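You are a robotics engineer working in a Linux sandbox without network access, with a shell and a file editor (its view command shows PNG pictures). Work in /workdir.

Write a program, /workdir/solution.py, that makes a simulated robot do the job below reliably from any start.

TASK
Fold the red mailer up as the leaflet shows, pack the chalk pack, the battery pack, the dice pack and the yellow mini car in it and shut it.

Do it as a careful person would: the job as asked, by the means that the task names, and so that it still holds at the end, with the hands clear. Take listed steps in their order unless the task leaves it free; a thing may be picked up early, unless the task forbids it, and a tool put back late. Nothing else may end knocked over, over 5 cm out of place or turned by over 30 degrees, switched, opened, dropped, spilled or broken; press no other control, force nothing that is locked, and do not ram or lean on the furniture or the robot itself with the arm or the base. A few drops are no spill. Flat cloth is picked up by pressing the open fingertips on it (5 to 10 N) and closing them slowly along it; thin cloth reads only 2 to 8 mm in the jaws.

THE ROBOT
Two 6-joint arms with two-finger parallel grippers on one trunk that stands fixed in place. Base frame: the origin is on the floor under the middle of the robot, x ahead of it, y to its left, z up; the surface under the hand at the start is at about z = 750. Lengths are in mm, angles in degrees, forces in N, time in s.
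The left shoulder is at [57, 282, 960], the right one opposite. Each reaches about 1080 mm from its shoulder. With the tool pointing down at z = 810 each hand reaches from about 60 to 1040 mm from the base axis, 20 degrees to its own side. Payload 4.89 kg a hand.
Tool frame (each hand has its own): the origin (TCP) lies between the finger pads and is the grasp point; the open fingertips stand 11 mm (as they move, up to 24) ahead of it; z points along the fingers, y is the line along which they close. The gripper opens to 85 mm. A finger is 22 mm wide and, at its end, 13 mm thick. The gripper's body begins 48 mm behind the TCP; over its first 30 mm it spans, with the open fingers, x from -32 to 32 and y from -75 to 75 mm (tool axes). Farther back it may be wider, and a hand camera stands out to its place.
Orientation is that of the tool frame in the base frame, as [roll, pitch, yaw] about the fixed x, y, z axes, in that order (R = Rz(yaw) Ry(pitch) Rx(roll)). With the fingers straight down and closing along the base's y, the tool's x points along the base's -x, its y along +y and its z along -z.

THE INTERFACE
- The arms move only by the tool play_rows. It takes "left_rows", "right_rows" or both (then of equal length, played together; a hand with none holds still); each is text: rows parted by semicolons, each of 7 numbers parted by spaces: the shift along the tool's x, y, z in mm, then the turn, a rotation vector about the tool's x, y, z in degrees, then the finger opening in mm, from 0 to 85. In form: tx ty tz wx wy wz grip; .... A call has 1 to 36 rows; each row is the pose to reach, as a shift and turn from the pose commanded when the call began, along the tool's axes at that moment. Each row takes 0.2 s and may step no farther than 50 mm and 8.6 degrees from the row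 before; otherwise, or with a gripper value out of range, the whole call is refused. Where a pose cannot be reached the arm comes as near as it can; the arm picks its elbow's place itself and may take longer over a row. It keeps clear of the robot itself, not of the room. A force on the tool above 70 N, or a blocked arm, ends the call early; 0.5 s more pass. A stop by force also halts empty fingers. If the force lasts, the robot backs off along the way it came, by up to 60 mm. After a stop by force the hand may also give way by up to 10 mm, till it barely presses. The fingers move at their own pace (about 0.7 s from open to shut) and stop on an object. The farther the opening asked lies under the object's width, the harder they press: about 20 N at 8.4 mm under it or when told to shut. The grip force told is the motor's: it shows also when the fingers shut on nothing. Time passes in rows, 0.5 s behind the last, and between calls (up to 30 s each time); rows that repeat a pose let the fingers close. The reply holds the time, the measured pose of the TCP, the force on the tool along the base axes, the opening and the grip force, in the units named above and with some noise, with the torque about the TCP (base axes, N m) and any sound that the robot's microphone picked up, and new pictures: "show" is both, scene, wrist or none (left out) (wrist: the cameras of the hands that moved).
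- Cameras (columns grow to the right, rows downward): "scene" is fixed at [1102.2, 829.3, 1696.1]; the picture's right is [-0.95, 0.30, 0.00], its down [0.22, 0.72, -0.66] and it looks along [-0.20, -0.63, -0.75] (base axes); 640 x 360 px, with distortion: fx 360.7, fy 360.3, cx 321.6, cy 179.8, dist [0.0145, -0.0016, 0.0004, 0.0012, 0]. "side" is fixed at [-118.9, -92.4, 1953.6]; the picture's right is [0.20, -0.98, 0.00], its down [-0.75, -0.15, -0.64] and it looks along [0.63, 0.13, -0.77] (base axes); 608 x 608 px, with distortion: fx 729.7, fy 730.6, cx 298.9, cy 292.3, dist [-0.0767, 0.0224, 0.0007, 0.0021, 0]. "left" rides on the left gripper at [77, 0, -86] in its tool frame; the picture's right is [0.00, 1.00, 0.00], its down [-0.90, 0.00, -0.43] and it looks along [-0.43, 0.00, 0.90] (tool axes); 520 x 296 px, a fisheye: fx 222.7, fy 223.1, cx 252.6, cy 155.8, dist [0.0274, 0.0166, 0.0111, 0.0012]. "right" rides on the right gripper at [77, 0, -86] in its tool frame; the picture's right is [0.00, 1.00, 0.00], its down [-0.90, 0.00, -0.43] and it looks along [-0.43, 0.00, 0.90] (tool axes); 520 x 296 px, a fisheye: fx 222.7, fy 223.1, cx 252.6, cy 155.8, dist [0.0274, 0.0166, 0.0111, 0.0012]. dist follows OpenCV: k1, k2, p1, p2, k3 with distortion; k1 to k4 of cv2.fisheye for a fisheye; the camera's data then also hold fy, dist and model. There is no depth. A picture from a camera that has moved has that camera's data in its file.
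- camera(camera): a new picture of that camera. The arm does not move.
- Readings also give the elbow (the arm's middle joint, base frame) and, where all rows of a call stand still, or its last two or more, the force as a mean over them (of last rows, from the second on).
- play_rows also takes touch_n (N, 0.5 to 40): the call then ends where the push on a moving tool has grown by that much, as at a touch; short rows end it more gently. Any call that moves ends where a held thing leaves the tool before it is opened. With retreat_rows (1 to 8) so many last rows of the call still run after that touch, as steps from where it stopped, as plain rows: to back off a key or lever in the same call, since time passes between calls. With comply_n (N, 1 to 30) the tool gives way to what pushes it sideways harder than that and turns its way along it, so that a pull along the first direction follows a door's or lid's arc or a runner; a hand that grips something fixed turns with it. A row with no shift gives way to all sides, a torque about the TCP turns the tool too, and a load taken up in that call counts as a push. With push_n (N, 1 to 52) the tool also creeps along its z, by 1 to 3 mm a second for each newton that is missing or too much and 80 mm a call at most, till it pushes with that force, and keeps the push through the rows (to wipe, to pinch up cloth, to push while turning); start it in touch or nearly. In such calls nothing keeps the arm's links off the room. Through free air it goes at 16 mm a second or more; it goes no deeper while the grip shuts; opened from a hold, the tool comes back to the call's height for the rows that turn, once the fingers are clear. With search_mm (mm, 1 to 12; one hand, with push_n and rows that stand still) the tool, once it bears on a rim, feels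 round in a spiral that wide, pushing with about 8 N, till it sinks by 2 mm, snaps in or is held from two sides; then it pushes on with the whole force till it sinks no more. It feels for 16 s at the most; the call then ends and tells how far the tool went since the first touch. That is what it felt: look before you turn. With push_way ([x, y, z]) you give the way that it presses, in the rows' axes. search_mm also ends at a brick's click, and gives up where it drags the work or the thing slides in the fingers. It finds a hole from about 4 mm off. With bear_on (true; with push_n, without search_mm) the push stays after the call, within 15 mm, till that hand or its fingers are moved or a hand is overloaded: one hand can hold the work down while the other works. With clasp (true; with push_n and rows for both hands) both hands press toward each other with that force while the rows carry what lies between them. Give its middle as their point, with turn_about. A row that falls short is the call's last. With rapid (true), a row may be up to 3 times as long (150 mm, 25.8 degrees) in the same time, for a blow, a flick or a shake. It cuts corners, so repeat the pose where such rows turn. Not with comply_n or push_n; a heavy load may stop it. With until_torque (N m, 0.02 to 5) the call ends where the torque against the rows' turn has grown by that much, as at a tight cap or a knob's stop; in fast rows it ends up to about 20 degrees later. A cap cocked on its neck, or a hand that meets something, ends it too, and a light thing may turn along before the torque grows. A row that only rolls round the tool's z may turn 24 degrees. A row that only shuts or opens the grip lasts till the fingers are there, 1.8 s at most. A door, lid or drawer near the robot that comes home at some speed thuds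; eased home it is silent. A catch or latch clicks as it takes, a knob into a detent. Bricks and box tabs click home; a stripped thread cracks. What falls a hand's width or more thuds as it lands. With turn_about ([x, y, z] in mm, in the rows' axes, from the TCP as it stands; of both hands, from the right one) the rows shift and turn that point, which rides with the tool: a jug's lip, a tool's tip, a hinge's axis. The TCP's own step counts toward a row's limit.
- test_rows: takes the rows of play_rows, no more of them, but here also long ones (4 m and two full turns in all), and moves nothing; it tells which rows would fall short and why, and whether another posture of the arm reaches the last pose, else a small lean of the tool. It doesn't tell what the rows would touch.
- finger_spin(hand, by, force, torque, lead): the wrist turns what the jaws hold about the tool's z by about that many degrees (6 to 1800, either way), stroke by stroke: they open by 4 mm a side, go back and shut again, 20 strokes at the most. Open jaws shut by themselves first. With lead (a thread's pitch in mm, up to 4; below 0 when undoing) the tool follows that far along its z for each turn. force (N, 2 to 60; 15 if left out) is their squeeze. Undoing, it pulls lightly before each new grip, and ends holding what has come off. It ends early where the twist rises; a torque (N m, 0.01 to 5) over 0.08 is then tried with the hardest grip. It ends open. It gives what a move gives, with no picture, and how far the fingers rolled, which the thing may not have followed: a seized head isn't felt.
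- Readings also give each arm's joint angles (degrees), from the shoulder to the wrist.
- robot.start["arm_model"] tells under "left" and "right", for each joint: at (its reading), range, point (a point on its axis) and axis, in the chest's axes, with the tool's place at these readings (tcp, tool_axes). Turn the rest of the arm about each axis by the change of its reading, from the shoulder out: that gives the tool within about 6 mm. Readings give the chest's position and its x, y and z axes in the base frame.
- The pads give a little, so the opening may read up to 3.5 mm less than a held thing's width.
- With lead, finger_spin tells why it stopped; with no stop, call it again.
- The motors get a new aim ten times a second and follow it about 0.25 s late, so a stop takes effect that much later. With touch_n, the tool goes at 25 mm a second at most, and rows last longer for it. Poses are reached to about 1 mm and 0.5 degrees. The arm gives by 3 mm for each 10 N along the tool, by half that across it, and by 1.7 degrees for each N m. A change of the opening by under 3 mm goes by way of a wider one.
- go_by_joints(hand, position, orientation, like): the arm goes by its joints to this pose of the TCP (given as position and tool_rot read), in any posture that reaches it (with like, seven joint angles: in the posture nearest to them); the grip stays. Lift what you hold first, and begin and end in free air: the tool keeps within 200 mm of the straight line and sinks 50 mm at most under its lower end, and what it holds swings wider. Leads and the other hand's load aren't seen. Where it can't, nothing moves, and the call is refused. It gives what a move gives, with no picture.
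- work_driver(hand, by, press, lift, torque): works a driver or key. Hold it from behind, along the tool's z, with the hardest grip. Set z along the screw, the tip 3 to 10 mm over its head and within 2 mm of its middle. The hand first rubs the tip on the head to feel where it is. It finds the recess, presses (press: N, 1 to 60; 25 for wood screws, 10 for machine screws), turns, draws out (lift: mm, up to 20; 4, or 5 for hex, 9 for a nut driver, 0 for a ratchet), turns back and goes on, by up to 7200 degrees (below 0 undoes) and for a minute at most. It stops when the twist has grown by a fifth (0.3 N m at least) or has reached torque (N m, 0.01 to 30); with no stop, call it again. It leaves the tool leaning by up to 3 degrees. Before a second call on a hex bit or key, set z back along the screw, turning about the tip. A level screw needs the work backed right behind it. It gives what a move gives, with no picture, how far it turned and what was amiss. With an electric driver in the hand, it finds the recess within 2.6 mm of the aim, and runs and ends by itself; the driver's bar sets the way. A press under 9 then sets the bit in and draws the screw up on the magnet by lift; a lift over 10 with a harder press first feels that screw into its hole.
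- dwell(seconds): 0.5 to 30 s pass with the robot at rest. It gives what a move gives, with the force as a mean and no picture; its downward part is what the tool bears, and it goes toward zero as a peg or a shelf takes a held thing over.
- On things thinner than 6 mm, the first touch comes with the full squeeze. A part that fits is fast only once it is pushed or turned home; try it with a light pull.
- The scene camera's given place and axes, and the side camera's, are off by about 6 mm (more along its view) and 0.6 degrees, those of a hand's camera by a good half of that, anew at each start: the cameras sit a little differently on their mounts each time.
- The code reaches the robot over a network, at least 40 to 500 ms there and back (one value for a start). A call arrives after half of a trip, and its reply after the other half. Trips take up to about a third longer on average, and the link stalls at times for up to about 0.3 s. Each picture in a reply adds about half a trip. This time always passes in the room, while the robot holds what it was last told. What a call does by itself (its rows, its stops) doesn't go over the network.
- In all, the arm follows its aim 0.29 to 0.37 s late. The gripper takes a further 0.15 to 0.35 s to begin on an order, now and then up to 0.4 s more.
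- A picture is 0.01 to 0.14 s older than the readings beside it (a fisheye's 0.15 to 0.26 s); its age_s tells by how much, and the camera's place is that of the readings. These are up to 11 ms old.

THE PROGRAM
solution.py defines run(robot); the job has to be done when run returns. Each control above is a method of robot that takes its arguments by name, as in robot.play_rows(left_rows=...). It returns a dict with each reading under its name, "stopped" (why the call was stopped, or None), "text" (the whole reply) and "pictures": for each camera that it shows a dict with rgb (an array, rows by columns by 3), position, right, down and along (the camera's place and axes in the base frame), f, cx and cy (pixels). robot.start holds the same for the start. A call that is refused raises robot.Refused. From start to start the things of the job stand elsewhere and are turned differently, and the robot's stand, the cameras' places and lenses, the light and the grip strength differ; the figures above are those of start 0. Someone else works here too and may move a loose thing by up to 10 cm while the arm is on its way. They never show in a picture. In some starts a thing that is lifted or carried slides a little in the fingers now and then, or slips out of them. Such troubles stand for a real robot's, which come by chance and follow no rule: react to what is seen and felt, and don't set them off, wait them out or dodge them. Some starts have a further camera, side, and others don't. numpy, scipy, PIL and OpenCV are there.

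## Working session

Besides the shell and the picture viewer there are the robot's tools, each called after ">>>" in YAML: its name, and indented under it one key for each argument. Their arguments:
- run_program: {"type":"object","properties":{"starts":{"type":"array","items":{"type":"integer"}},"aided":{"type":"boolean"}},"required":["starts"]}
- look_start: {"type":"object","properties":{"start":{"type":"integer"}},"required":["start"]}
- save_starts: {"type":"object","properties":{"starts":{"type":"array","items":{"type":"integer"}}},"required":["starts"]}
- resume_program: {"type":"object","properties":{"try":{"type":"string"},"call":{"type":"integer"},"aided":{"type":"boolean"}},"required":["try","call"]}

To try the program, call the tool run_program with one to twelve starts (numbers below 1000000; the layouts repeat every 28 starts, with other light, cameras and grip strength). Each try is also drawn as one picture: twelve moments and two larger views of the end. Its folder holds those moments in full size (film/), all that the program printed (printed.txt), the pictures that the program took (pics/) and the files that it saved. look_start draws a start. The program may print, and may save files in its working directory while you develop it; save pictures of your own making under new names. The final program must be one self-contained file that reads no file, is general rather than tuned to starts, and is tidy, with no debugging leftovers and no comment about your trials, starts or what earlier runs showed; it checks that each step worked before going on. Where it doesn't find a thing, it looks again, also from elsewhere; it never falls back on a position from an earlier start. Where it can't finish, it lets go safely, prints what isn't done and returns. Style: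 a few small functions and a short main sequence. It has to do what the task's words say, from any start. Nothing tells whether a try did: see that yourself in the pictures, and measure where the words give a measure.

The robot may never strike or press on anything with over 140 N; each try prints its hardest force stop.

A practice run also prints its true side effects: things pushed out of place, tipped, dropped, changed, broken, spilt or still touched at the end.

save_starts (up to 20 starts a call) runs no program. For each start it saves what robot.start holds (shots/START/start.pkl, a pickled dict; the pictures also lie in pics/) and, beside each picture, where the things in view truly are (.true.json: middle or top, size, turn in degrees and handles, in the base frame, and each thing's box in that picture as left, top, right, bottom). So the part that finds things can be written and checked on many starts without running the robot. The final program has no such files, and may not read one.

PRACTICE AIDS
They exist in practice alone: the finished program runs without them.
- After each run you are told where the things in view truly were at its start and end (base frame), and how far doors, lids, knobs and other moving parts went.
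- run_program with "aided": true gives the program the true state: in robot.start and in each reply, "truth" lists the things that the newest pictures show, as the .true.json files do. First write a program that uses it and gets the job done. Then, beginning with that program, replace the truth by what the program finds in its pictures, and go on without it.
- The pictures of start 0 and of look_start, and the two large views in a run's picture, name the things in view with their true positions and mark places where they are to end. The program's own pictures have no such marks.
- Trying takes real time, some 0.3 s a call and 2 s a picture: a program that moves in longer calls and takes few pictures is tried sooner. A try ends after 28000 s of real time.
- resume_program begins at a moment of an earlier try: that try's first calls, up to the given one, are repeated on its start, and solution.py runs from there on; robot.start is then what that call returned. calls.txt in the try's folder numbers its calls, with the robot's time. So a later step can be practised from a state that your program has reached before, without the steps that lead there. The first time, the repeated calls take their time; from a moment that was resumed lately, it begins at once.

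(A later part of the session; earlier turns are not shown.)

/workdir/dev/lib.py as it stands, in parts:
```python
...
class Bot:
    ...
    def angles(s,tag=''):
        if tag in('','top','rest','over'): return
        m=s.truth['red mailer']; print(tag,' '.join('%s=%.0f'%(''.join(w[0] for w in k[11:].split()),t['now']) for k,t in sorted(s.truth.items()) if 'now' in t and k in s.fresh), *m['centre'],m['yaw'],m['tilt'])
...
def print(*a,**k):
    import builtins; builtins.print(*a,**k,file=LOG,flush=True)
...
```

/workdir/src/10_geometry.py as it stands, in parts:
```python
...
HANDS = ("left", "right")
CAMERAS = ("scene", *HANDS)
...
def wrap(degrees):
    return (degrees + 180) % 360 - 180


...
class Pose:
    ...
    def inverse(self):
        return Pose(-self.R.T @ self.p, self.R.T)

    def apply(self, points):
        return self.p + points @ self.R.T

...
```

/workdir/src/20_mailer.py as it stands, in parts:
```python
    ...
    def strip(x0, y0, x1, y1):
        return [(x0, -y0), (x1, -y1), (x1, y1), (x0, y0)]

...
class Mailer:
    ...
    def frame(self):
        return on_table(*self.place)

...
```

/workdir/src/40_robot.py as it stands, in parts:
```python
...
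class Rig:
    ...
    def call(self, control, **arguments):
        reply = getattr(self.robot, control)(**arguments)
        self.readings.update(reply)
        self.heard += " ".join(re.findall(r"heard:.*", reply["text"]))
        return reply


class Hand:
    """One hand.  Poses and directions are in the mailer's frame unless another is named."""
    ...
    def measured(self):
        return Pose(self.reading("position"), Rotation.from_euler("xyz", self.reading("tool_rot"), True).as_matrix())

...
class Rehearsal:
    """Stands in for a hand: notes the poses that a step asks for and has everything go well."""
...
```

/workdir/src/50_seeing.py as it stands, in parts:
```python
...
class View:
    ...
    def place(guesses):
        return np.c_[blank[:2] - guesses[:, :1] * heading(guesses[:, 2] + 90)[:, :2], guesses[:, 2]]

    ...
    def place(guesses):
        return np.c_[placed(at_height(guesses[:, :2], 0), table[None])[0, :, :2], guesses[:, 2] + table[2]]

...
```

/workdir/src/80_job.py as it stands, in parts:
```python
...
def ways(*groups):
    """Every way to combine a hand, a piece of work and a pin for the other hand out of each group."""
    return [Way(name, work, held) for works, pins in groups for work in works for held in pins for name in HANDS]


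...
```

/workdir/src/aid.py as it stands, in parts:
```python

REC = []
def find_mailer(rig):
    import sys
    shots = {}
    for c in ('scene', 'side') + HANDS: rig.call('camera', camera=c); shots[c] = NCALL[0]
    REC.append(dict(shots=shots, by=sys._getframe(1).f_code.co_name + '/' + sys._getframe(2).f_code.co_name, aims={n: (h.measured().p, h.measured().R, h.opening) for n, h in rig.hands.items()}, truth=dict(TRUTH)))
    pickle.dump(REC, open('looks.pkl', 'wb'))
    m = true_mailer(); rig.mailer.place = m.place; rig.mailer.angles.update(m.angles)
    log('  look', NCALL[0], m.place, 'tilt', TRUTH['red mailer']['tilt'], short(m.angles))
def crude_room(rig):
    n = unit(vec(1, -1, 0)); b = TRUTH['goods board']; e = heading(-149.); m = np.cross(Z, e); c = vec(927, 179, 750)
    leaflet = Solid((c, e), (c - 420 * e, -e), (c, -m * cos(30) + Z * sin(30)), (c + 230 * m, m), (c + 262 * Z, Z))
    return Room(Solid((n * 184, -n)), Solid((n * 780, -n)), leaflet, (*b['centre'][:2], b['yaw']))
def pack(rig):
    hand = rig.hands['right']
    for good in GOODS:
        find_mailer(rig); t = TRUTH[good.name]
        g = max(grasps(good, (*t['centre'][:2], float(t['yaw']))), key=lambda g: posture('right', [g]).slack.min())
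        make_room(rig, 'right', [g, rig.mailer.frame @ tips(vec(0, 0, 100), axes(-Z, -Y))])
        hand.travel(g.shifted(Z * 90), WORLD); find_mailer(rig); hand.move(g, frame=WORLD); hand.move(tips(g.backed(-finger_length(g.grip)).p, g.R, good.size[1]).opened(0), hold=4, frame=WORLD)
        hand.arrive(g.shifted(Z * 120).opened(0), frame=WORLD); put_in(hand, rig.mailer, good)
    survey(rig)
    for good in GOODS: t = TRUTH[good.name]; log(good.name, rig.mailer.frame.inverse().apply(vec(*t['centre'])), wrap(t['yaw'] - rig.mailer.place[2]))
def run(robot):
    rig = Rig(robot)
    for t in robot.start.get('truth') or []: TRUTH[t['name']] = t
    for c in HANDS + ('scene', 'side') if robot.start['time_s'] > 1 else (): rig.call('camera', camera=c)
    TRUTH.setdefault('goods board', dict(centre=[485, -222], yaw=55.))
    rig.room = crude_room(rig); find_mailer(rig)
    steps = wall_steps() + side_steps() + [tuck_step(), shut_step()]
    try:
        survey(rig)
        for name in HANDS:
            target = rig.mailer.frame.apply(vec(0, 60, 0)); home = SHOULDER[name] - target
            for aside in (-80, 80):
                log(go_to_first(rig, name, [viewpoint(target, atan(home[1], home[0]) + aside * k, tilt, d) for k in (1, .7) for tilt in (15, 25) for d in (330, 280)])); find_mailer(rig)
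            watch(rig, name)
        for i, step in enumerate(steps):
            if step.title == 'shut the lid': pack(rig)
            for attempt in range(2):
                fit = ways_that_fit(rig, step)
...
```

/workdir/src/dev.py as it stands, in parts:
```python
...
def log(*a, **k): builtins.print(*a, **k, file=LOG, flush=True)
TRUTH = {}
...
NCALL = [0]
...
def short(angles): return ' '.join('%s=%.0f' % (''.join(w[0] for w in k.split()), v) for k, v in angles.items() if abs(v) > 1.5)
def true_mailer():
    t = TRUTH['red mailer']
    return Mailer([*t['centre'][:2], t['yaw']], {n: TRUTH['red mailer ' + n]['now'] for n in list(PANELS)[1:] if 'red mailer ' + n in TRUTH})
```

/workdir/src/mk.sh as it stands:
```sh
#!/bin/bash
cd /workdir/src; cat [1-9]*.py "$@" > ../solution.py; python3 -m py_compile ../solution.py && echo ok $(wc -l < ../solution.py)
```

View /workdir/pics/s.png

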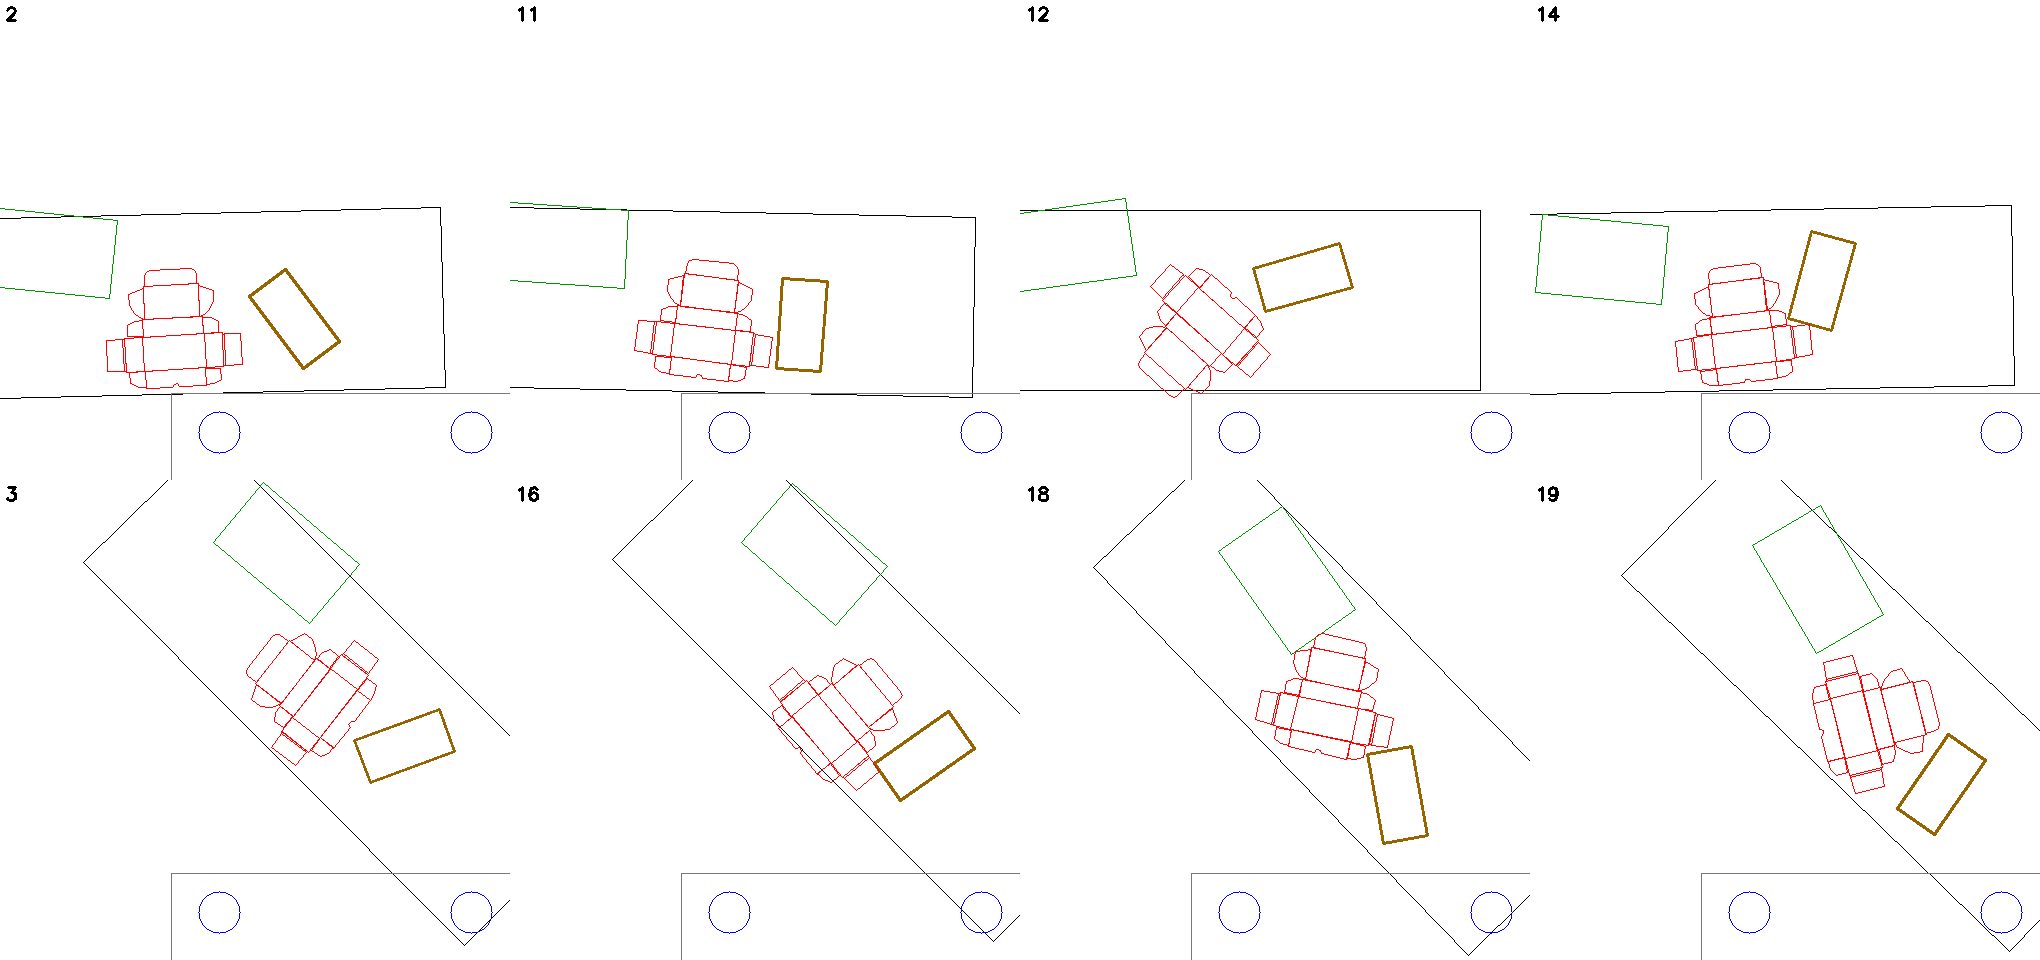

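```bash
cd /workdir/src; python3 - <<'E'
s=open('dev.py').read()
s+='''
REC = []
def snap(self):
    for c in ('scene', 'side') + HANDS:
        try: self.rig.call('camera', camera=c)
        except Exception: pass
    if 'red mailer' in TRUTH: m = true_mailer(); log('  snap', NCALL[0], m.place, short({k: v for k, v in m.angles.items() if 'lid' in k or 'tuck' in k or k == 'front wall'}))
Hand.snap = snap; Rehearsal.snap = Rehearsal.nothing
_shoot = shoot
def shoot(rig, cameras=CAMERAS):
    v = _shoot(rig, cameras)
    REC.append(dict(call=NCALL[0], cameras=list(cameras), aims={n: (h.measured().p, h.measured().R, h.opening) for n, h in rig.hands.items()}, truth=dict(TRUTH), place=rig.mailer.place.copy(), angles=dict(rig.mailer.angles), mounts={k: m.copy() for k, m in rig.mounts.items()}, room=rig.room and (rig.room.table, rig.room.leaflet, rig.room.board), pics=[{k: x for k, x in w.lens.items() if k != 'rgb'} for w in v]))
    pickle.dump(REC, open('looks.pkl', 'wb'))
    return v
_measure = measure
def measure(rig, views, expected):
    import sys, time
    t0 = time.process_time(); share = _measure(rig, views, expected); m = rig.mailer
    s = '  %s #%d c%d %s sh%.2f %.0fs %s' % (sys._getframe(2).f_code.co_name if sys._getframe(1).f_code.co_name == 'look' else 'survey', len(REC) - 1, NCALL[0], m.place.round(), share, time.process_time() - t0, short({k: m.angles[k] for k in expected}))
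    if 'red mailer' in TRUTH:
        t = true_mailer(); e = m.place - t.place; e[2] = wrap(e[2])
        s += ' ERR %s' % e + (' tilt %s' % TRUTH['red mailer']['tilt'] if TRUTH['red mailer']['tilt'] else '') + ' TRUE ' + short({k: v + 1e-3 * 0 for k, v in t.angles.items() if k in expected or abs(v - m.angles[k]) > 7})
    log(re.sub(r' +', ' ', s)); return share
_search = search
def search(rig, name, good):
    p = _search(rig, name, good); t = TRUTH.get(good.name)
    log('  search #%d' % (len(REC) - 1), good.name, p.middle[:2].round(), 'in box', rig.mailer.frame.inverse().apply(p.middle)[:2].round(), 'w%.0f' % p.width, t and ('ERR %s %.0f' % (p.middle[:2] - t['centre'][:2], wrap(2 * (p.yaw - t['yaw'])) / 2))); return p
def _logged(cls):
    f = cls.attempt
    def attempt(self, rig, way):
        log(self.title.upper(), 'way', self.ways.index(way), way.hand, 'c%d t%.0f' % (NCALL[0], rig.readings['time_s']))
        try: f(self, rig, way)
        except Trouble as e: log('  TROUBLE', e, 'c%d' % NCALL[0]); raise
        finally:
            if rig.heard.strip(): log('  ', rig.heard.strip())
    cls.attempt = attempt
_logged(Step); _logged(Packing)
_move = move_mailer
def move_mailer(rig, steps):
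    log('MOVE c%d t%.0f' % (NCALL[0], rig.readings['time_s']))
    try: _move(rig, steps)
    except Trouble as e: log('  TROUBLE', e); raise
    log('  to', rig.mailer.place)
_run = run
def run(robot):
    try: _run(robot)
    except Exception: log(traceback.format_exc()); print('CRASH')
    import resource; log('END cpu %.0f mem %.0f' % (resource.getrusage(0).ru_utime, resource.getrusage(0).ru_maxrss / 1e3))
'''
open('dev.py','w').write(s)
E
git -C /workdir status >/dev/null 2>&1 || (cd /workdir/src; git init -q . ; git add -A; git commit -qm base); ./mk.sh dev.py; cd ..
```

```text
ok 1826
bash: git: command not found
bash: git: command not found
bash: git: command not found
```

>>> run_program:
  starts: [19,17,1,22]
  aided: true

```text
start 19: the program ran to its end; ended at 1082 s after 636 calls; force stops 0; side effects: none; picture: runs/046_start19/film.png
truly, at the start (base frame, mm): red mailer middle [685.0, 70.0, 751.0], turned -166.0 degrees; chalk pack middle [514.0, -242.0, 767.0], turned 52.0 degrees; red mailer inside top [686.0, 66.0, 753.0], turned -166.0 degrees; battery pack middle [456.0, -202.0, 767.0], turned 58.0 degrees; dice pack middle [399.0, -161.0, 768.0], turned 64.0 degrees; yellow mini car middle [571.0, -282.0, 769.0], turned 49.0 degrees; goods board middle [485.0, -222.0, 754.0], turned 55.0 degrees; red mailer right front ear middle [544.0, 123.0, 751.0], turned to -0.0 degrees (shut 90.0, open 0.0); red mailer right outer wall middle [556.0, 39.0, 751.0], turned to -0.0 degrees (shut 90.0, open 0.0); red mailer right wall top middle [524.0, 31.0, 751.0], turned to 0.0 degrees (shut 90.0, open 0.0); red mailer right inner wall middle [493.0, 24.0, 751.0], turned to 0.0 degrees (shut 90.0, open 0.0); red mailer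 right lid wing middle [615.0, -123.0, 751.0], turned to 0.0 degrees (shut 90.0, open 0.0); red mailer front wall middle [665.0, 154.0, 751.0], turned to 0.0 degrees (shut 90.0, open 0.0); red mailer right back ear middle [584.0, -41.0, 751.0], turned to 0.0 degrees (shut 90.0, open 0.0); red mailer back wall middle [706.0, -13.0, 751.0], turned to -0.0 degrees (shut 90.0, open 0.0); red mailer tuck flap middle [745.0, -174.0, 751.0], turned to -0.0 degrees (shut 90.0, open 0.0)
truly, at the end (base frame, mm): red mailer right wall top middle [532.0, -64.0, 811.0], turned to 87.6 degrees (shut 90.0, open 0.0); red mailer left wall top middle [597.0, 126.0, 810.0], turned to 93.5 degrees (shut 90.0, open 0.0); red mailer right lid wing middle [536.0, -55.0, 787.0], turned to 93.7 degrees (shut 90.0, open 0.0); red mailer right outer wall middle [531.0, -67.0, 781.0], turned to 89.5 degrees (shut 90.0, open 0.0); red mailer right inner wall middle [533.0, -60.0, 782.0], turned to 91.7 degrees (shut 90.0, open 0.0); red mailer lid middle [565.0, 31.0, 808.0], turned to 91.1 degrees (shut 90.0, open 0.0); red mailer front wall middle [509.0, 50.0, 781.0], turned to 85.9 degrees (shut 90.0, open 0.0); red mailer tuck flap middle [513.0, 49.0, 780.0], turned to 88.4 degrees (shut 90.0, open 0.0); red mailer left lid wing middle [594.0, 117.0, 787.0], turned to 93.5 degrees (shut 90.0, open 0.0); red mailer left inner wall middle [595.0, 123.0, 781.0], turned to 85.8 degrees (shut 90.0, open 0.0); red mailer left outer wall middle [598.0, 129.0, 781.0], turned to 89.5 degrees (shut 90.0, open 0.0); goods board middle [485.0, -222.0, 754.0], turned 55.0 degrees; red mailer back wall middle [617.0, 13.0, 781.0], turned to 91.3 degrees (shut 90.0, open 0.0)
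truly, parts that move: red mailer right front ear turns from 90 (shut) to 0 (open) degrees: -0 at the start, -68.1 to 153.4 on the way, 89.5 at the end; red mailer right outer wall turns from 90 (shut) to 0 (open) degrees: -0 at the start, -0 to 90.5 on the way, 89.5 at the end; red mailer right wall top turns from 90 (shut) to 0 (open) degrees: 0 at the start, -0.2 to 98.5 on the way, 87.6 at the end; red mailer right inner wall turns from 90 (shut) to 0 (open) degrees: 0 at the start, -0.2 to 109.2 on the way, 91.7 at the end; red mailer right lid wing turns from 90 (shut) to 0 (open) degrees: 0 at the start, 0 to 161.8 on the way, 93.7 at the end; red mailer front wall turns from 90 (shut) to 0 (open) degrees: 0 at the start, 0 to 157.8 on the way, 85.9 at the end; red mailer right back ear turns from 90 (shut) to 0 (open) degrees: 0 at the start, -73.3 to 144.8 on the way, 89.4 at the end; red mailer back wall turns from 90 (shut) to 0 (open) degrees: -0 at the start, -0 to 159.4 on the way, 91.3 at the end
The mailer is folded, packed and shut.

start 17: the program ran to its end; ended at 1128 s after 660 calls; force stops 1, the hardest at 70 N; side effects: none; picture: runs/046_start17/film.png
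truly, at the start (base frame, mm): red mailer middle [673.0, 151.0, 751.0], turned -114.0 degrees; chalk pack middle [555.0, -198.0, 767.0], turned -158.0 degrees; red mailer inside top [676.0, 149.0, 753.0], turned -114.0 degrees; battery pack middle [585.0, -261.0, 767.0], turned -151.0 degrees; dice pack middle [616.0, -325.0, 768.0], turned -145.0 degrees; yellow mini car middle [525.0, -135.0, 769.0], turned -160.0 degrees; red mailer front wall middle [594.0, 186.0, 751.0], turned to 0.0 degrees (shut 90.0, open 0.0); red mailer right front ear middle [544.0, 72.0, 751.0], turned to -0.0 degrees (shut 90.0, open 0.0); red mailer right outer wall middle [618.0, 30.0, 751.0], turned to -0.0 degrees (shut 90.0, open 0.0); red mailer right wall top middle [605.0, 0.0, 751.0], turned to 0.0 degrees (shut 90.0, open 0.0); red mailer right inner wall middle [592.0, -30.0, 751.0], turned to 0.0 degrees (shut 90.0, open 0.0); red mailer left front ear middle [646.0, 300.0, 751.0], turned to -0.0 degrees (shut 90.0, open 0.0); goods board middle [570.0, -230.0, 754.0], turned -154.0 degrees; red mailer right back ear middle [699.0, 3.0, 751.0], turned to 0.0 degrees (shut 90.0, open 0.0); red mailer back wall middle [751.0, 116.0, 751.0], turned to -0.0 degrees (shut 90.0, open 0.0); red mailer left outer wall middle [727.0, 272.0, 751.0], turned to -0.0 degrees (shut 90.0, open 0.0)
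truly, at the end (base frame, mm): red mailer left wall top middle [601.0, 205.0, 810.0], turned to 92.0 degrees (shut 90.0, open 0.0); red mailer right wall top middle [673.0, 18.0, 810.0], turned to 92.8 degrees (shut 90.0, open 0.0); red mailer left lid wing middle [606.0, 194.0, 787.0], turned to 100.2 degrees (shut 90.0, open 0.0); red mailer left outer wall middle [600.0, 208.0, 781.0], turned to 89.5 degrees (shut 90.0, open 0.0); red mailer left inner wall middle [603.0, 202.0, 781.0], turned to 87.3 degrees (shut 90.0, open 0.0); red mailer lid middle [637.0, 112.0, 808.0], turned to 91.1 degrees (shut 90.0, open 0.0); red mailer right lid wing middle [670.0, 28.0, 787.0], turned to 95.7 degrees (shut 90.0, open 0.0); red mailer front wall middle [583.0, 91.0, 781.0], turned to 86.4 degrees (shut 90.0, open 0.0); red mailer tuck flap middle [587.0, 92.0, 780.0], turned to 88.4 degrees (shut 90.0, open 0.0); red mailer right inner wall middle [672.0, 22.0, 781.0], turned to 86.5 degrees (shut 90.0, open 0.0); red mailer right outer wall middle [675.0, 15.0, 781.0], turned to 89.5 degrees (shut 90.0, open 0.0); red mailer back wall middle [689.0, 132.0, 781.0], turned to 91.3 degrees (shut 90.0, open 0.0); goods board middle [570.0, -230.0, 754.0], turned -154.0 degrees
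truly, parts that move: red mailer front wall turns from 90 (shut) to 0 (open) degrees: 0 at the start, 0 to 158.1 on the way, 86.4 at the end; red mailer right front ear turns from 90 (shut) to 0 (open) degrees: -0 at the start, -69.2 to 155.3 on the way, 89.5 at the end; red mailer right outer wall turns from 90 (shut) to 0 (open) degrees: -0 at the start, -0 to 90.4 on the way, 89.5 at the end; red mailer right wall top turns from 90 (shut) to 0 (open) degrees: 0 at the start, -0.2 to 98 on the way, 92.8 at the end; red mailer right inner wall turns from 90 (shut) to 0 (open) degrees: 0 at the start, -0.2 to 110 on the way, 86.5 at the end; red mailer left front ear turns from 90 (shut) to 0 (open) degrees: -0 at the start, -69.2 to 155.3 on the way, 89.5 at the end; red mailer right back ear turns from 90 (shut) to 0 (open) degrees: 0 at the start, -70.8 to 149.9 on the way, 89.5 at the end; red mailer back wall turns from 90 (shut) to 0 (open) degrees: -0 at the start, -0 to 158.6 on the way, 91.3 at the end
fold the front wall: the left arm was stopped: stopped in row 13 (right hand): the force on the tool passed its limit at 70 N (the readings are from after the stop); the commanded pose is now the measured one
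pack the yellow mini car: the fingers missed the yellow mini car
The mailer is folded, packed and shut.

start 1: the program ran to its end; ended at 367 s after 174 calls; force stops 0; side effects: mailer on the floor; picture: runs/046_start1/film.png
truly, at the start (base frame, mm): red mailer middle [664.0, 185.0, 751.0], turned -135.0 degrees; chalk pack middle [592.0, -312.0, 767.0], turned -14.0 degrees; red mailer inside top [667.0, 182.0, 753.0], turned -135.0 degrees; battery pack middle [605.0, -243.0, 767.0], turned -7.0 degrees; dice pack middle [618.0, -174.0, 768.0], turned -1.0 degrees; yellow mini car middle [579.0, -380.0, 769.0], turned -17.0 degrees; goods board middle [599.0, -277.0, 754.0], turned -11.0 degrees; red mailer right outer wall middle [570.0, 91.0, 751.0], turned to -0.0 degrees (shut 90.0, open 0.0); red mailer right wall top middle [547.0, 67.0, 751.0], turned to 0.0 degrees (shut 90.0, open 0.0); red mailer right front ear middle [516.0, 156.0, 751.0], turned to -0.0 degrees (shut 90.0, open 0.0); red mailer right inner wall middle [524.0, 45.0, 751.0], turned to 0.0 degrees (shut 90.0, open 0.0); red mailer right back ear middle [636.0, 37.0, 751.0], turned to 0.0 degrees (shut 90.0, open 0.0); red mailer front wall middle [604.0, 245.0, 751.0], turned to -0.0 degrees (shut 90.0, open 0.0); red mailer back wall middle [725.0, 124.0, 751.0], turned to -0.0 degrees (shut 90.0, open 0.0); red mailer right lid wing middle [705.0, -17.0, 751.0], turned to 0.0 degrees (shut 90.0, open 0.0); red mailer lid middle [785.0, 64.0, 751.0], turned to -0.0 degrees (shut 90.0, open 0.0)
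truly, at the end (base frame, mm): red mailer middle [226.0, 388.0, 29.0], turned -137.0 degrees; chalk pack middle [592.0, -312.0, 767.0], turned -14.0 degrees; red mailer inside top [223.0, 391.0, 27.0], turned -137.0 degrees; battery pack middle [605.0, -243.0, 767.0], turned -7.0 degrees; dice pack middle [618.0, -174.0, 768.0], turned -1.0 degrees; yellow mini car middle [579.0, -380.0, 769.0], turned -17.0 degrees
truly, parts that move: red mailer right outer wall turns from 90 (shut) to 0 (open) degrees: -0 at the start, -0 to 0.3 on the way, 0.3 at the end; red mailer right wall top turns from 90 (shut) to 0 (open) degrees: 0 at the start, 0 to 0 on the way, 0 at the end; red mailer right front ear turns from 90 (shut) to 0 (open) degrees: -0 at the start, -0 to -0 on the way, 0 at the end; red mailer right inner wall turns from 90 (shut) to 0 (open) degrees: 0 at the start, 0 to 0 on the way, 0 at the end; red mailer right back ear turns from 90 (shut) to 0 (open) degrees: 0 at the start, 0 to 0 on the way, 0 at the end; red mailer front wall turns from 90 (shut) to 0 (open) degrees: -0 at the start, -0 to 88.8 on the way, 44.7 at the end; red mailer back wall turns from 90 (shut) to 0 (open) degrees: -0 at the start, -0.4 to 0.7 on the way, -0.4 at the end; red mailer right lid wing turns from 90 (shut) to 0 (open) degrees: 0 at the start, 0 to 0.1 on the way, 0.1 at the end
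fold the back wall: the edge slips off the finger
Giving up, as the mailer cannot be made out.  Not done: fold the back wall; fold the front wall; fold the right ears; fold the left ears; roll the left side wall; roll the right side wall; fold the right lid wing; fold the left lid wing; crease the tuck flap; pack the chalk pack; pack the battery pack; pack the dice pack; pack the yellow mini car; shut the lid.

start 22: the program ran to its end; ended at 1154 s after 611 calls; force stops 0; side effects: none; picture: runs/046_start22/film.png
truly, at the start (base frame, mm): red mailer middle [708.0, 74.0, 751.0], turned -133.0 degrees; chalk pack middle [609.0, -260.0, 767.0], turned -159.0 degrees; red mailer inside top [711.0, 71.0, 753.0], turned -133.0 degrees; battery pack middle [638.0, -323.0, 767.0], turned -152.0 degrees; dice pack middle [667.0, -387.0, 768.0], turned -146.0 degrees; yellow mini car middle [580.0, -196.0, 769.0], turned -162.0 degrees; red mailer front wall middle [646.0, 133.0, 751.0], turned to 0.0 degrees (shut 90.0, open 0.0); goods board middle [623.0, -291.0, 754.0], turned -156.0 degrees; red mailer right front ear middle [561.0, 42.0, 751.0], turned to -0.0 degrees (shut 90.0, open 0.0); red mailer left front ear middle [733.0, 223.0, 751.0], turned to -0.0 degrees (shut 90.0, open 0.0); red mailer right outer wall middle [617.0, -22.0, 751.0], turned to -0.0 degrees (shut 90.0, open 0.0); red mailer right wall top middle [594.0, -46.0, 751.0], turned to 0.0 degrees (shut 90.0, open 0.0); red mailer left outer wall middle [800.0, 170.0, 751.0], turned to -0.0 degrees (shut 90.0, open 0.0); red mailer right inner wall middle [572.0, -70.0, 751.0], turned to 0.0 degrees (shut 90.0, open 0.0); red mailer back wall middle [771.0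, 15.0, 751.0], turned to -0.0 degrees (shut 90.0, open 0.0); red mailer left wall top middle [822.0, 194.0, 751.0], turned to 0.0 degrees (shut 90.0, open 0.0)
truly, at the end (base frame, mm): red mailer right wall top middle [513.0, -84.0, 811.0], turned to 90.3 degrees (shut 90.0, open 0.0); red mailer left wall top middle [591.0, 100.0, 810.0], turned to 93.5 degrees (shut 90.0, open 0.0); red mailer right lid wing middle [517.0, -75.0, 787.0], turned to 95.6 degrees (shut 90.0, open 0.0); red mailer right outer wall middle [511.0, -87.0, 781.0], turned to 89.5 degrees (shut 90.0, open 0.0); red mailer right inner wall middle [514.0, -81.0, 781.0], turned to 89.0 degrees (shut 90.0, open 0.0); red mailer lid middle [552.0, 8.0, 808.0], turned to 91.1 degrees (shut 90.0, open 0.0); red mailer front wall middle [498.0, 31.0, 781.0], turned to 87.1 degrees (shut 90.0, open 0.0); red mailer tuck flap middle [502.0, 29.0, 780.0], turned to 88.4 degrees (shut 90.0, open 0.0); red mailer left lid wing middle [588.0, 92.0, 787.0], turned to 92.3 degrees (shut 90.0, open 0.0); red mailer left inner wall middle [589.0, 97.0, 781.0], turned to 85.8 degrees (shut 90.0, open 0.0); red mailer left outer wall middle [592.0, 103.0, 781.0], turned to 89.5 degrees (shut 90.0, open 0.0); red mailer back wall middle [603.0, -14.0, 781.0], turned to 91.3 degrees (shut 90.0, open 0.0); goods board middle [623.0, -291.0, 754.0], turned -156.0 degrees
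truly, parts that move: red mailer front wall turns from 90 (shut) to 0 (open) degrees: 0 at the start, 0 to 157.9 on the way, 87.1 at the end; red mailer right front ear turns from 90 (shut) to 0 (open) degrees: -0 at the start, -68.7 to 154.1 on the way, 89.5 at the end; red mailer left front ear turns from 90 (shut) to 0 (open) degrees: -0 at the start, -68.7 to 153.2 on the way, 89.5 at the end; red mailer right outer wall turns from 90 (shut) to 0 (open) degrees: -0 at the start, -0 to 90.4 on the way, 89.5 at the end; red mailer right wall top turns from 90 (shut) to 0 (open) degrees: 0 at the start, 0 to 97.6 on the way, 90.3 at the end; red mailer left outer wall turns from 90 (shut) to 0 (open) degrees: -0 at the start, -0 to 89.9 on the way, 89.5 at the end; red mailer right inner wall turns from 90 (shut) to 0 (open) degrees: 0 at the start, 0 to 109.1 on the way, 89 at the end; red mailer back wall turns from 90 (shut) to 0 (open) degrees: -0 at the start, -0 to 158.3 on the way, 91.3 at the end
The mailer is folded, packed and shut.
```

```bash
cd /workdir; cp -r src /workdir/src_046; cat runs/046_start1/log.txt | cut -c1-220; sed -n '/raise_front\|nip/,$p' runs/046_start1/trace.txt | grep -v shoot | cut -c1-260 | tail -62
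```

```text
 survey #7 c32 [ 664. 184. -135.] sh0.97 1s ERR [ 0.3 -1.3 -0. ] TRUE 
RAISE THE FRONT WALL way 16 left c32 t72
 attempt #8 c37 [ 664. 184. -135.] sh0.97 1s ERR [ 0.2 -1.5 -0. ] TRUE 
 nip #9 c44 [ 664. 184. -135.] sh0.86 1s ERR [-0.6 -0.9 0. ] TRUE 
 survey #10 c67 [ 666. 183. -135.] sh0.97 2s fw=46 ERR [-1.4 -0.7 0.5] TRUE fw=46
MOVE c67 t137
 move_mailer #11 c74 [ 666. 183. -136.] sh0.96 1s ERR [-0.5 -1.2 0.3] TRUE 
  to [ 545.6  243.3 -115.5]
 survey #12 c85 [ 545. 248. -116.] sh0.97 1s ERR [ 0.3 -0.7 -0.6] TRUE 
FOLD THE BACK WALL way 10 left c85 t188
 attempt #13 c91 [ 545. 248. -116.] sh0.96 1s ERR [ 0.1 -0.7 -0.6] TRUE 
 nip #14 c98 [ 545. 248. -116.] sh0.00 1s ERR [ 319.1 -138.7 21.4] tilt 172 TRUE 
 nip #15 c111 [ 545. 248. -116.] sh0.00 1s ERR [ 319.1 -138.7 21.4] tilt 172 TRUE 
 nip #16 c124 [ 545. 248. -116.] sh0.00 2s ERR [ 319.1 -139.7 21.4] tilt 172 TRUE 
 nip #17 c137 [ 545. 248. -116.] sh0.00 2s ERR [ 319.1 -139.7 21.4] tilt 172 TRUE 
  TROUBLE the edge slips off the finger c149
   heard: thud
 survey #18 c156 [ 545. 248. -116.] sh0.00 6s ERR [ 319.1 -139.7 21.4] tilt 172 TRUE 
 survey #19 c162 [ 545. 248. -116.] sh0.00 8s ERR [ 319.1 -139.7 21.4] tilt 172 TRUE 
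 survey #20 c168 [ 545. 248. -116.] sh0.00 8s ERR [ 319.1 -139.7 21.4] tilt 172 TRUE 
 survey #21 c174 [ 545. 248. -116.] sh0.00 7s ERR [ 319.1 -139.7 21.4] tilt 172 TRUE 
END cpu 73 mem 168
69 163 move_mailer:1693 L [ 23.8 -70.4 358.3] F[ 0.2 -0.1 0.4] g85.3 *R [ 34. -134.9 86.6] F[ 0.2 -0.9 0.1] g29.5 
70 164 move_mailer:1693 L [ 23.9 -70.4 358.2] F[-0.4 0.6 -0.1] g85.3 *R [ 34.7 -138.1 83.7] F[-0.1 -0.7 0. ] g29.5 
75 169 move_mailer:1702 L [ 24.5 -71.1 358.2] F[0.1 0.1 0.6] g85.3 *R [ 38.2 -77.5 18.8] F[-0.5 -0.4 -0.3] g29.5 
76 172 move_mailer:1703 L [ 24.5 -71.2 358.2] F[0. 0. 0.] g85.3 *R [ 38.2 -76.8 20.2] F[-0.2 1.4 3. ] g3.0 
77 177 move_mailer:1704 L [ 24.5 -71.2 358.2] F[ 0.7 -0.1 -0.1] g85.3 *R [ 103.6 -189.4 21.5] F[-0.7 0.1 0.1] g3.0 
78 179 move_mailer:1705 L [ 24.4 -71.1 358.2] F[-0.4 -0.3 -0.5] g85.3 *R [ 103.5 -189.8 21.9] F[ 0.4 -0.1 -0.3] g29.7 
79 180 move_mailer:1707 L [ 0.8 59.9 358.1] F[-0.6 -0.4 -0.5] g85.3 *R [ 33.7 -135.9 81.9] F[-0.2 -1. 0.5] g29.7 
80 183 go_to_first:1005 *L [ 27.3 -69.1 360.7] F[-0.2 -0.8 -0.6] g85.3 R [ 33.8 -136.1 81.5] F[ 0.4 -0.9 0.1] g29.7 
81 186 go_to_first:1005 L [ 27.2 -68.9 360.8] F[-0.2 -0.5 0.5] g85.3 *R [179. 22. 325.1] F[-0.4 -0.1 0.7] g85.2 
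86 193 go_to_first:1005 *L [-40.5 -65.7 360.8] F[-0.5 0.6 -0.2] g85.3 R [183.2 24.9 324.9] F[ 1.1 -0.4 0.8] g85.2 
87 198 attempt:1553 L [-40.4 -65.8 360.9] F[-0.3 -0.4 0.3] g85.3 *R [ 20. -30.1 141.9] F[-0.3 -0.5 0.3] g0.0 
92 203 attempt:1556 L [-40.4 -65.6 360.9] F[-0.6 0.1 -0.5] g85.3 *R [ 21.6 -30.4 14.3] F[0.2 0.1 0.2] g0.0 
93 206 attempt:1557 L [-40.5 -65.6 360.9] F[ 0. -0.5 -1. ] g85.3 *R [ 22.1 -31.2 -34.3] F[ 0.4 -0. -0.3] g0.0 
94 210 nip:1238 *L [-116.5 178.8 76. ] F[0.6 0.7 0.8] g85.3 R [ 22. -30.8 -49.5] F[ 0.5 -0.2 -0.3] g0.0 heard: thud
99 216 nip:1241 *L [-117.2 177.7 17.4] F[ 1. 0.2 -0.1] g85.3 R [ 21.9 -30.9 -49.5] F[0.6 0.2 0.3] g0.0 
100 218 nip:1242 *L [-116.8 175.9 5.7] F[ 0.4 0.8 -0.4] g85.3 R [ 21.9 -31.1 -49.5] F[-1.1 -0.7 -0.3] g0.0 
101 220 nip:1243 *L [-117. 176.3 0.9] F[ 0.9 -0.8 4.6] g85.6 R [ 22. -31.1 -49.4] F[ 0.6 -0.7 0.7] g0.0 
102 223 nip:1244 *L [-116.2 155.7 1.1] F[-0.8 1.6 4.4] g85.2 R [ 22. -31. -49.5] F[0.1 0.4 0.2] g0.0 
103 224 nip:1247 *L [-116.5 149.4 1.1] F[0.3 2.2 3.8] g85.2 R [ 22. -31. -49.4] F[ 0.4 -0.9 -0.2] g0.0 
104 226 nip:1247 *L [-116.4 145.4 1.2] F[1.2 2.6 3.6] g85.2 R [ 22. -31. -49.4] F[-0.5 0.2 0.8] g0.0 
105 227 nip:1247 *L [-115.9 140.1 1.2] F[-0.3 3.5 3.9] g85.7 R [ 22. -31. -49.4] F[0.1 0.6 1. ] g0.0 
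106 229 nip:1251 *L [-116.7 117.2 57.4] F[-0.2 0.4 1. ] g84.9 R [ 21.9 -31.1 -49.4] F[ 0.1 0.5 -0.3] g0.0 
107 231 nip:1253 *L [-116.9 183.5 54.1] F[-0.8 0.3 0.6] g84.9 R [ 22. -30.9 -49.5] F[-0.7 -0.3 -0.3] g0.0 
112 237 nip:1241 *L [-117.3 174.7 17.2] F[ 0.1 -0.4 -0.8] g84.9 R [ 21.9 -31.1 -49.5] F[-0.2 -0.1 -0.4] g0.0 
113 238 nip:1242 *L [-116. 175.2 4.4] F[-0. 1.2 -0.2] g84.9 R [ 21.9 -31.1 -49.5] F[-0.6 -1.1 1.2] g0.0 
114 240 nip:1243 *L [-116. 175.5 1.2] F[ 0.6 -0.7 3.8] g85.6 R [ 22. -31. -49.4] F[ 0.6 -0.3 -0.2] g0.0 
115 243 nip:1244 *L [-116. 153.8 1.4] F[-0.4 3.2 4.9] g85.3 R [ 22. -31. -49.4] F[-0. -0.7 -0.1] g0.0 
116 245 nip:1247 *L [-115.1 147.9 1.2] F[-0.2 3.8 5.8] g85.7 R [ 22. -31. -49.4] F[ 0.7 0.8 -0.2] g0.0 
117 246 nip:1247 *L [-115.6 143.7 1.2] F[0.1 2.3 4.4] g85.7 R [ 22. -31. -49.4] F[0.1 0. 0.3] g0.0 
118 247 nip:1247 *L [-116.4 139.8 1.3] F[1. 2.4 4.2] g85.7 R [ 22. -31. -49.4] F[ 0.3 -0.5 -0.1] g0.0 
119 250 nip:1251 *L [-117. 117.7 59.6] F[ 0.2 -0.2 0.1] g85.3 R [ 21.9 -31.1 -49.5] F[ 0.2 -1. 0.7] g0.0 
120 252 nip:1253 *L [-115.7 182.9 56.5] F[-0.7 0.9 0.9] g85.3 R [ 21.9 -30.9 -49.5] F[-0.4 -0.3 -0.8] g0.0 
125 258 nip:1241 *L [-117.2 177. 16.2] F[ 0.3 -0.6 0.5] g85.3 R [ 21.9 -31.1 -49.5] F[-0.5 -0.6 0. ] g0.0 
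126 259 nip:1242 *L [-116.5 175.3 6.8] F[ 0.1 0.4 -1.2] g85.3 R [ 21.9 -30.9 -49.5] F[ 0.2 -1. 0.3] g0.0 
127 261 nip:1243 *L [-116.8 175.8 1.4] F[ 2.1 -0.3 4.2] g85.4 R [ 22. -31. -49.4] F[0.3 0.1 1.4] g0.0 
128 264 nip:1244 *L [-116.7 154.7 1.4] F[1.2 2. 3.5] g85.5 R [ 22. -31. -49.4] F[-0.1 -0.8 -0.3] g0.0 
129 266 nip:1247 *L [-117.3 148.2 1.2] F[0.5 2.7 4.2] g85.5 R [ 22. -31. -49.4] F[-0.2 0. -0.1] g0.0 
130 267 nip:1247 *L [-116.9 144. 1.5] F[0.4 1.6 3.8] g85.5 R [ 22. -31. -49.5] F[ 1.2 -0.3 0. ] g0.0 
131 268 nip:1247 *L [-116.6 140.1 1.6] F[0.3 2.1 3.1] g85.5 R [ 22. -31. -49.4] F[ 0.7 0.2 -0.7] g0.0 
132 271 nip:1251 *L [-117.9 116.6 58.1] F[-0.4 -0.6 -0.9] g85.5 R [ 22. -31. -49.5] F[ 0.2 -0.2 -1. ] g0.0 
133 273 nip:1253 *L [-116.8 183.8 57.3] F[-0.3 0.5 0.3] g85.5 R [ 21.9 -30.9 -49.5] F[0.5 0.1 0.7] g0.0 
138 279 nip:1241 *L [-116.3 178.5 16. ] F[ 0.4 -0. 0.1] g85.5 R [ 21.9 -31.1 -49.5] F[ 0.6 -0.1 0.8] g0.0 
139 280 nip:1242 *L [-116.4 174.2 5.9] F[ 0.1 -0.2 -1. ] g85.5 R [ 21.9 -30.9 -49.5] F[-0.4 0.3 0.3] g0.0 
140 282 nip:1243 *L [-116.3 175. 1. ] F[1. 0.8 4.2] g85.8 R [ 22. -31.1 -49.4] F[ 0.4 0.4 -0.3] g0.0 
141 285 nip:1244 *L [-116.5 152.7 1.4] F[-0.4 1.1 2.9] g85.2 R [ 22. -31. -49.5] F[ 0.3 0. -1. ] g0.0 
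142 287 nip:1247 *L [-117. 148.1 1.5] F[0.4 2.5 4.6] g85.2 R [ 22. -31. -49.4] F[ 1.3 -0.6 -0.9] g0.0 
143 288 nip:1247 *L [-117.1 142.7 1.3] F[0.6 1.8 3. ] g85.2 R [ 22. -31. -49.5] F[-0.4 0.3 -0.1] g0.0 
144 289 nip:1247 *L [-116. 139.7 1.3] F[-0.8 2.3 5.7] g85.3 R [ 22. -31. -49.4] F[-0.2 0. 0.6] g0.0 
145 292 nip:1251 *L [-115.1 114.9 58.5] F[-0.8 0.1 0.6] g85.2 R [ 22. -31. -49.5] F[-0.4 -0.5 -0.4] g0.0 
146 294 nip:1253 *L [-116.3 183.9 56.5] F[-0.3 0.3 0.3] g85.2 R [ 22. -30.9 -49.5] F[-0.7 0.2 -0.2] g0.0 
147 297 back_out:513 *L [-117.5 188.5 198.4] F[0.4 0.8 0. ] g85.2 R [ 21.9 -31.1 -49.5] F[ 0.6 -0.3 -0.8] g0.0 
148 298 attempt:1563 L [-117.4 188.5 198.3] F[ 0.1 -0.2 -0.5] g85.2 *R [ 21.9 -30.9 -46.3] F[0.4 0.2 0. ] g0.0 
149 300 attempt:1564 L [-117.3 188.6 198.3] F[ 0.2 -0.8 -0.4] g85.2 *R [ 18.2 -30.7 142.3] F[-0.5 0.9 -0.1] g0.0 
150 304 go_to_first:1005 *L [-43.4 -65.4 358.9] F[-0.3 -0.6 -0.4] g85.2 R [ 18.1 -30.7 141.9] F[-1. -0.4 -0.3] g0.0 
151 309 go_to_first:1005 L [-43.3 -65.3 358.9] F[ 1. 0.2 -0.1] g85.2 *R [179.2 26.2 326.1] F[ 0.5 -1.1 0.3] g85.0 
152 310 go_to_first:1005 L [-43.3 -65.3 358.9] F[ 0.2 0.2 -0.2] g85.2 *R [177.2 21.8 325.2] F[-0.1 -0.8 0.4] g85.0 
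157 323 go_to_first:1005 *L [ 48. -140. 323.8] F[1.2 0. 0.9] g85.2 R [177.2 21.6 325.1] F[-1. 0.1 -0.8] g85.0 
158 325 go_to_first:1005 L [ 48. -140. 323.8] F[ 0.2 -0.5 -0.2] g85.2 *R [219.8 -60.7 277. ] F[ 0.2 -0.8 0.4] g85.0 
163 340 go_to_first:1005 *L [ -95.5 -188.7 277.8] F[ 0.7 -0.9 0.2] g85.2 R [219.6 -60.6 277.2] F[-0.8 -0.6 -0.4] g85.0 
164 342 go_to_first:1005 L [ -95.3 -188.3 277.9] F[-0. -0.2 -0.1] g85.2 *R [225.7 99.4 278.3] F[ 0.3 -0.3 0.6] g85.0 
169 359 go_to_first:1005 *L [ 137.7 -163.5 280.9] F[ 0.2 0.2 -0.5] g85.2 R [225.7 99.6 278.2] F[ 0.3 -0.4 -0.6] g85.0 
170 363 go_to_first:1005 L [ 137.6 -163.2 280.7] F[ 0.2 0.2 -0.5] g85.2 *R [ 74.1 -38.5 361.3] F[ 0.5 0. -0.2] g85.0 
```

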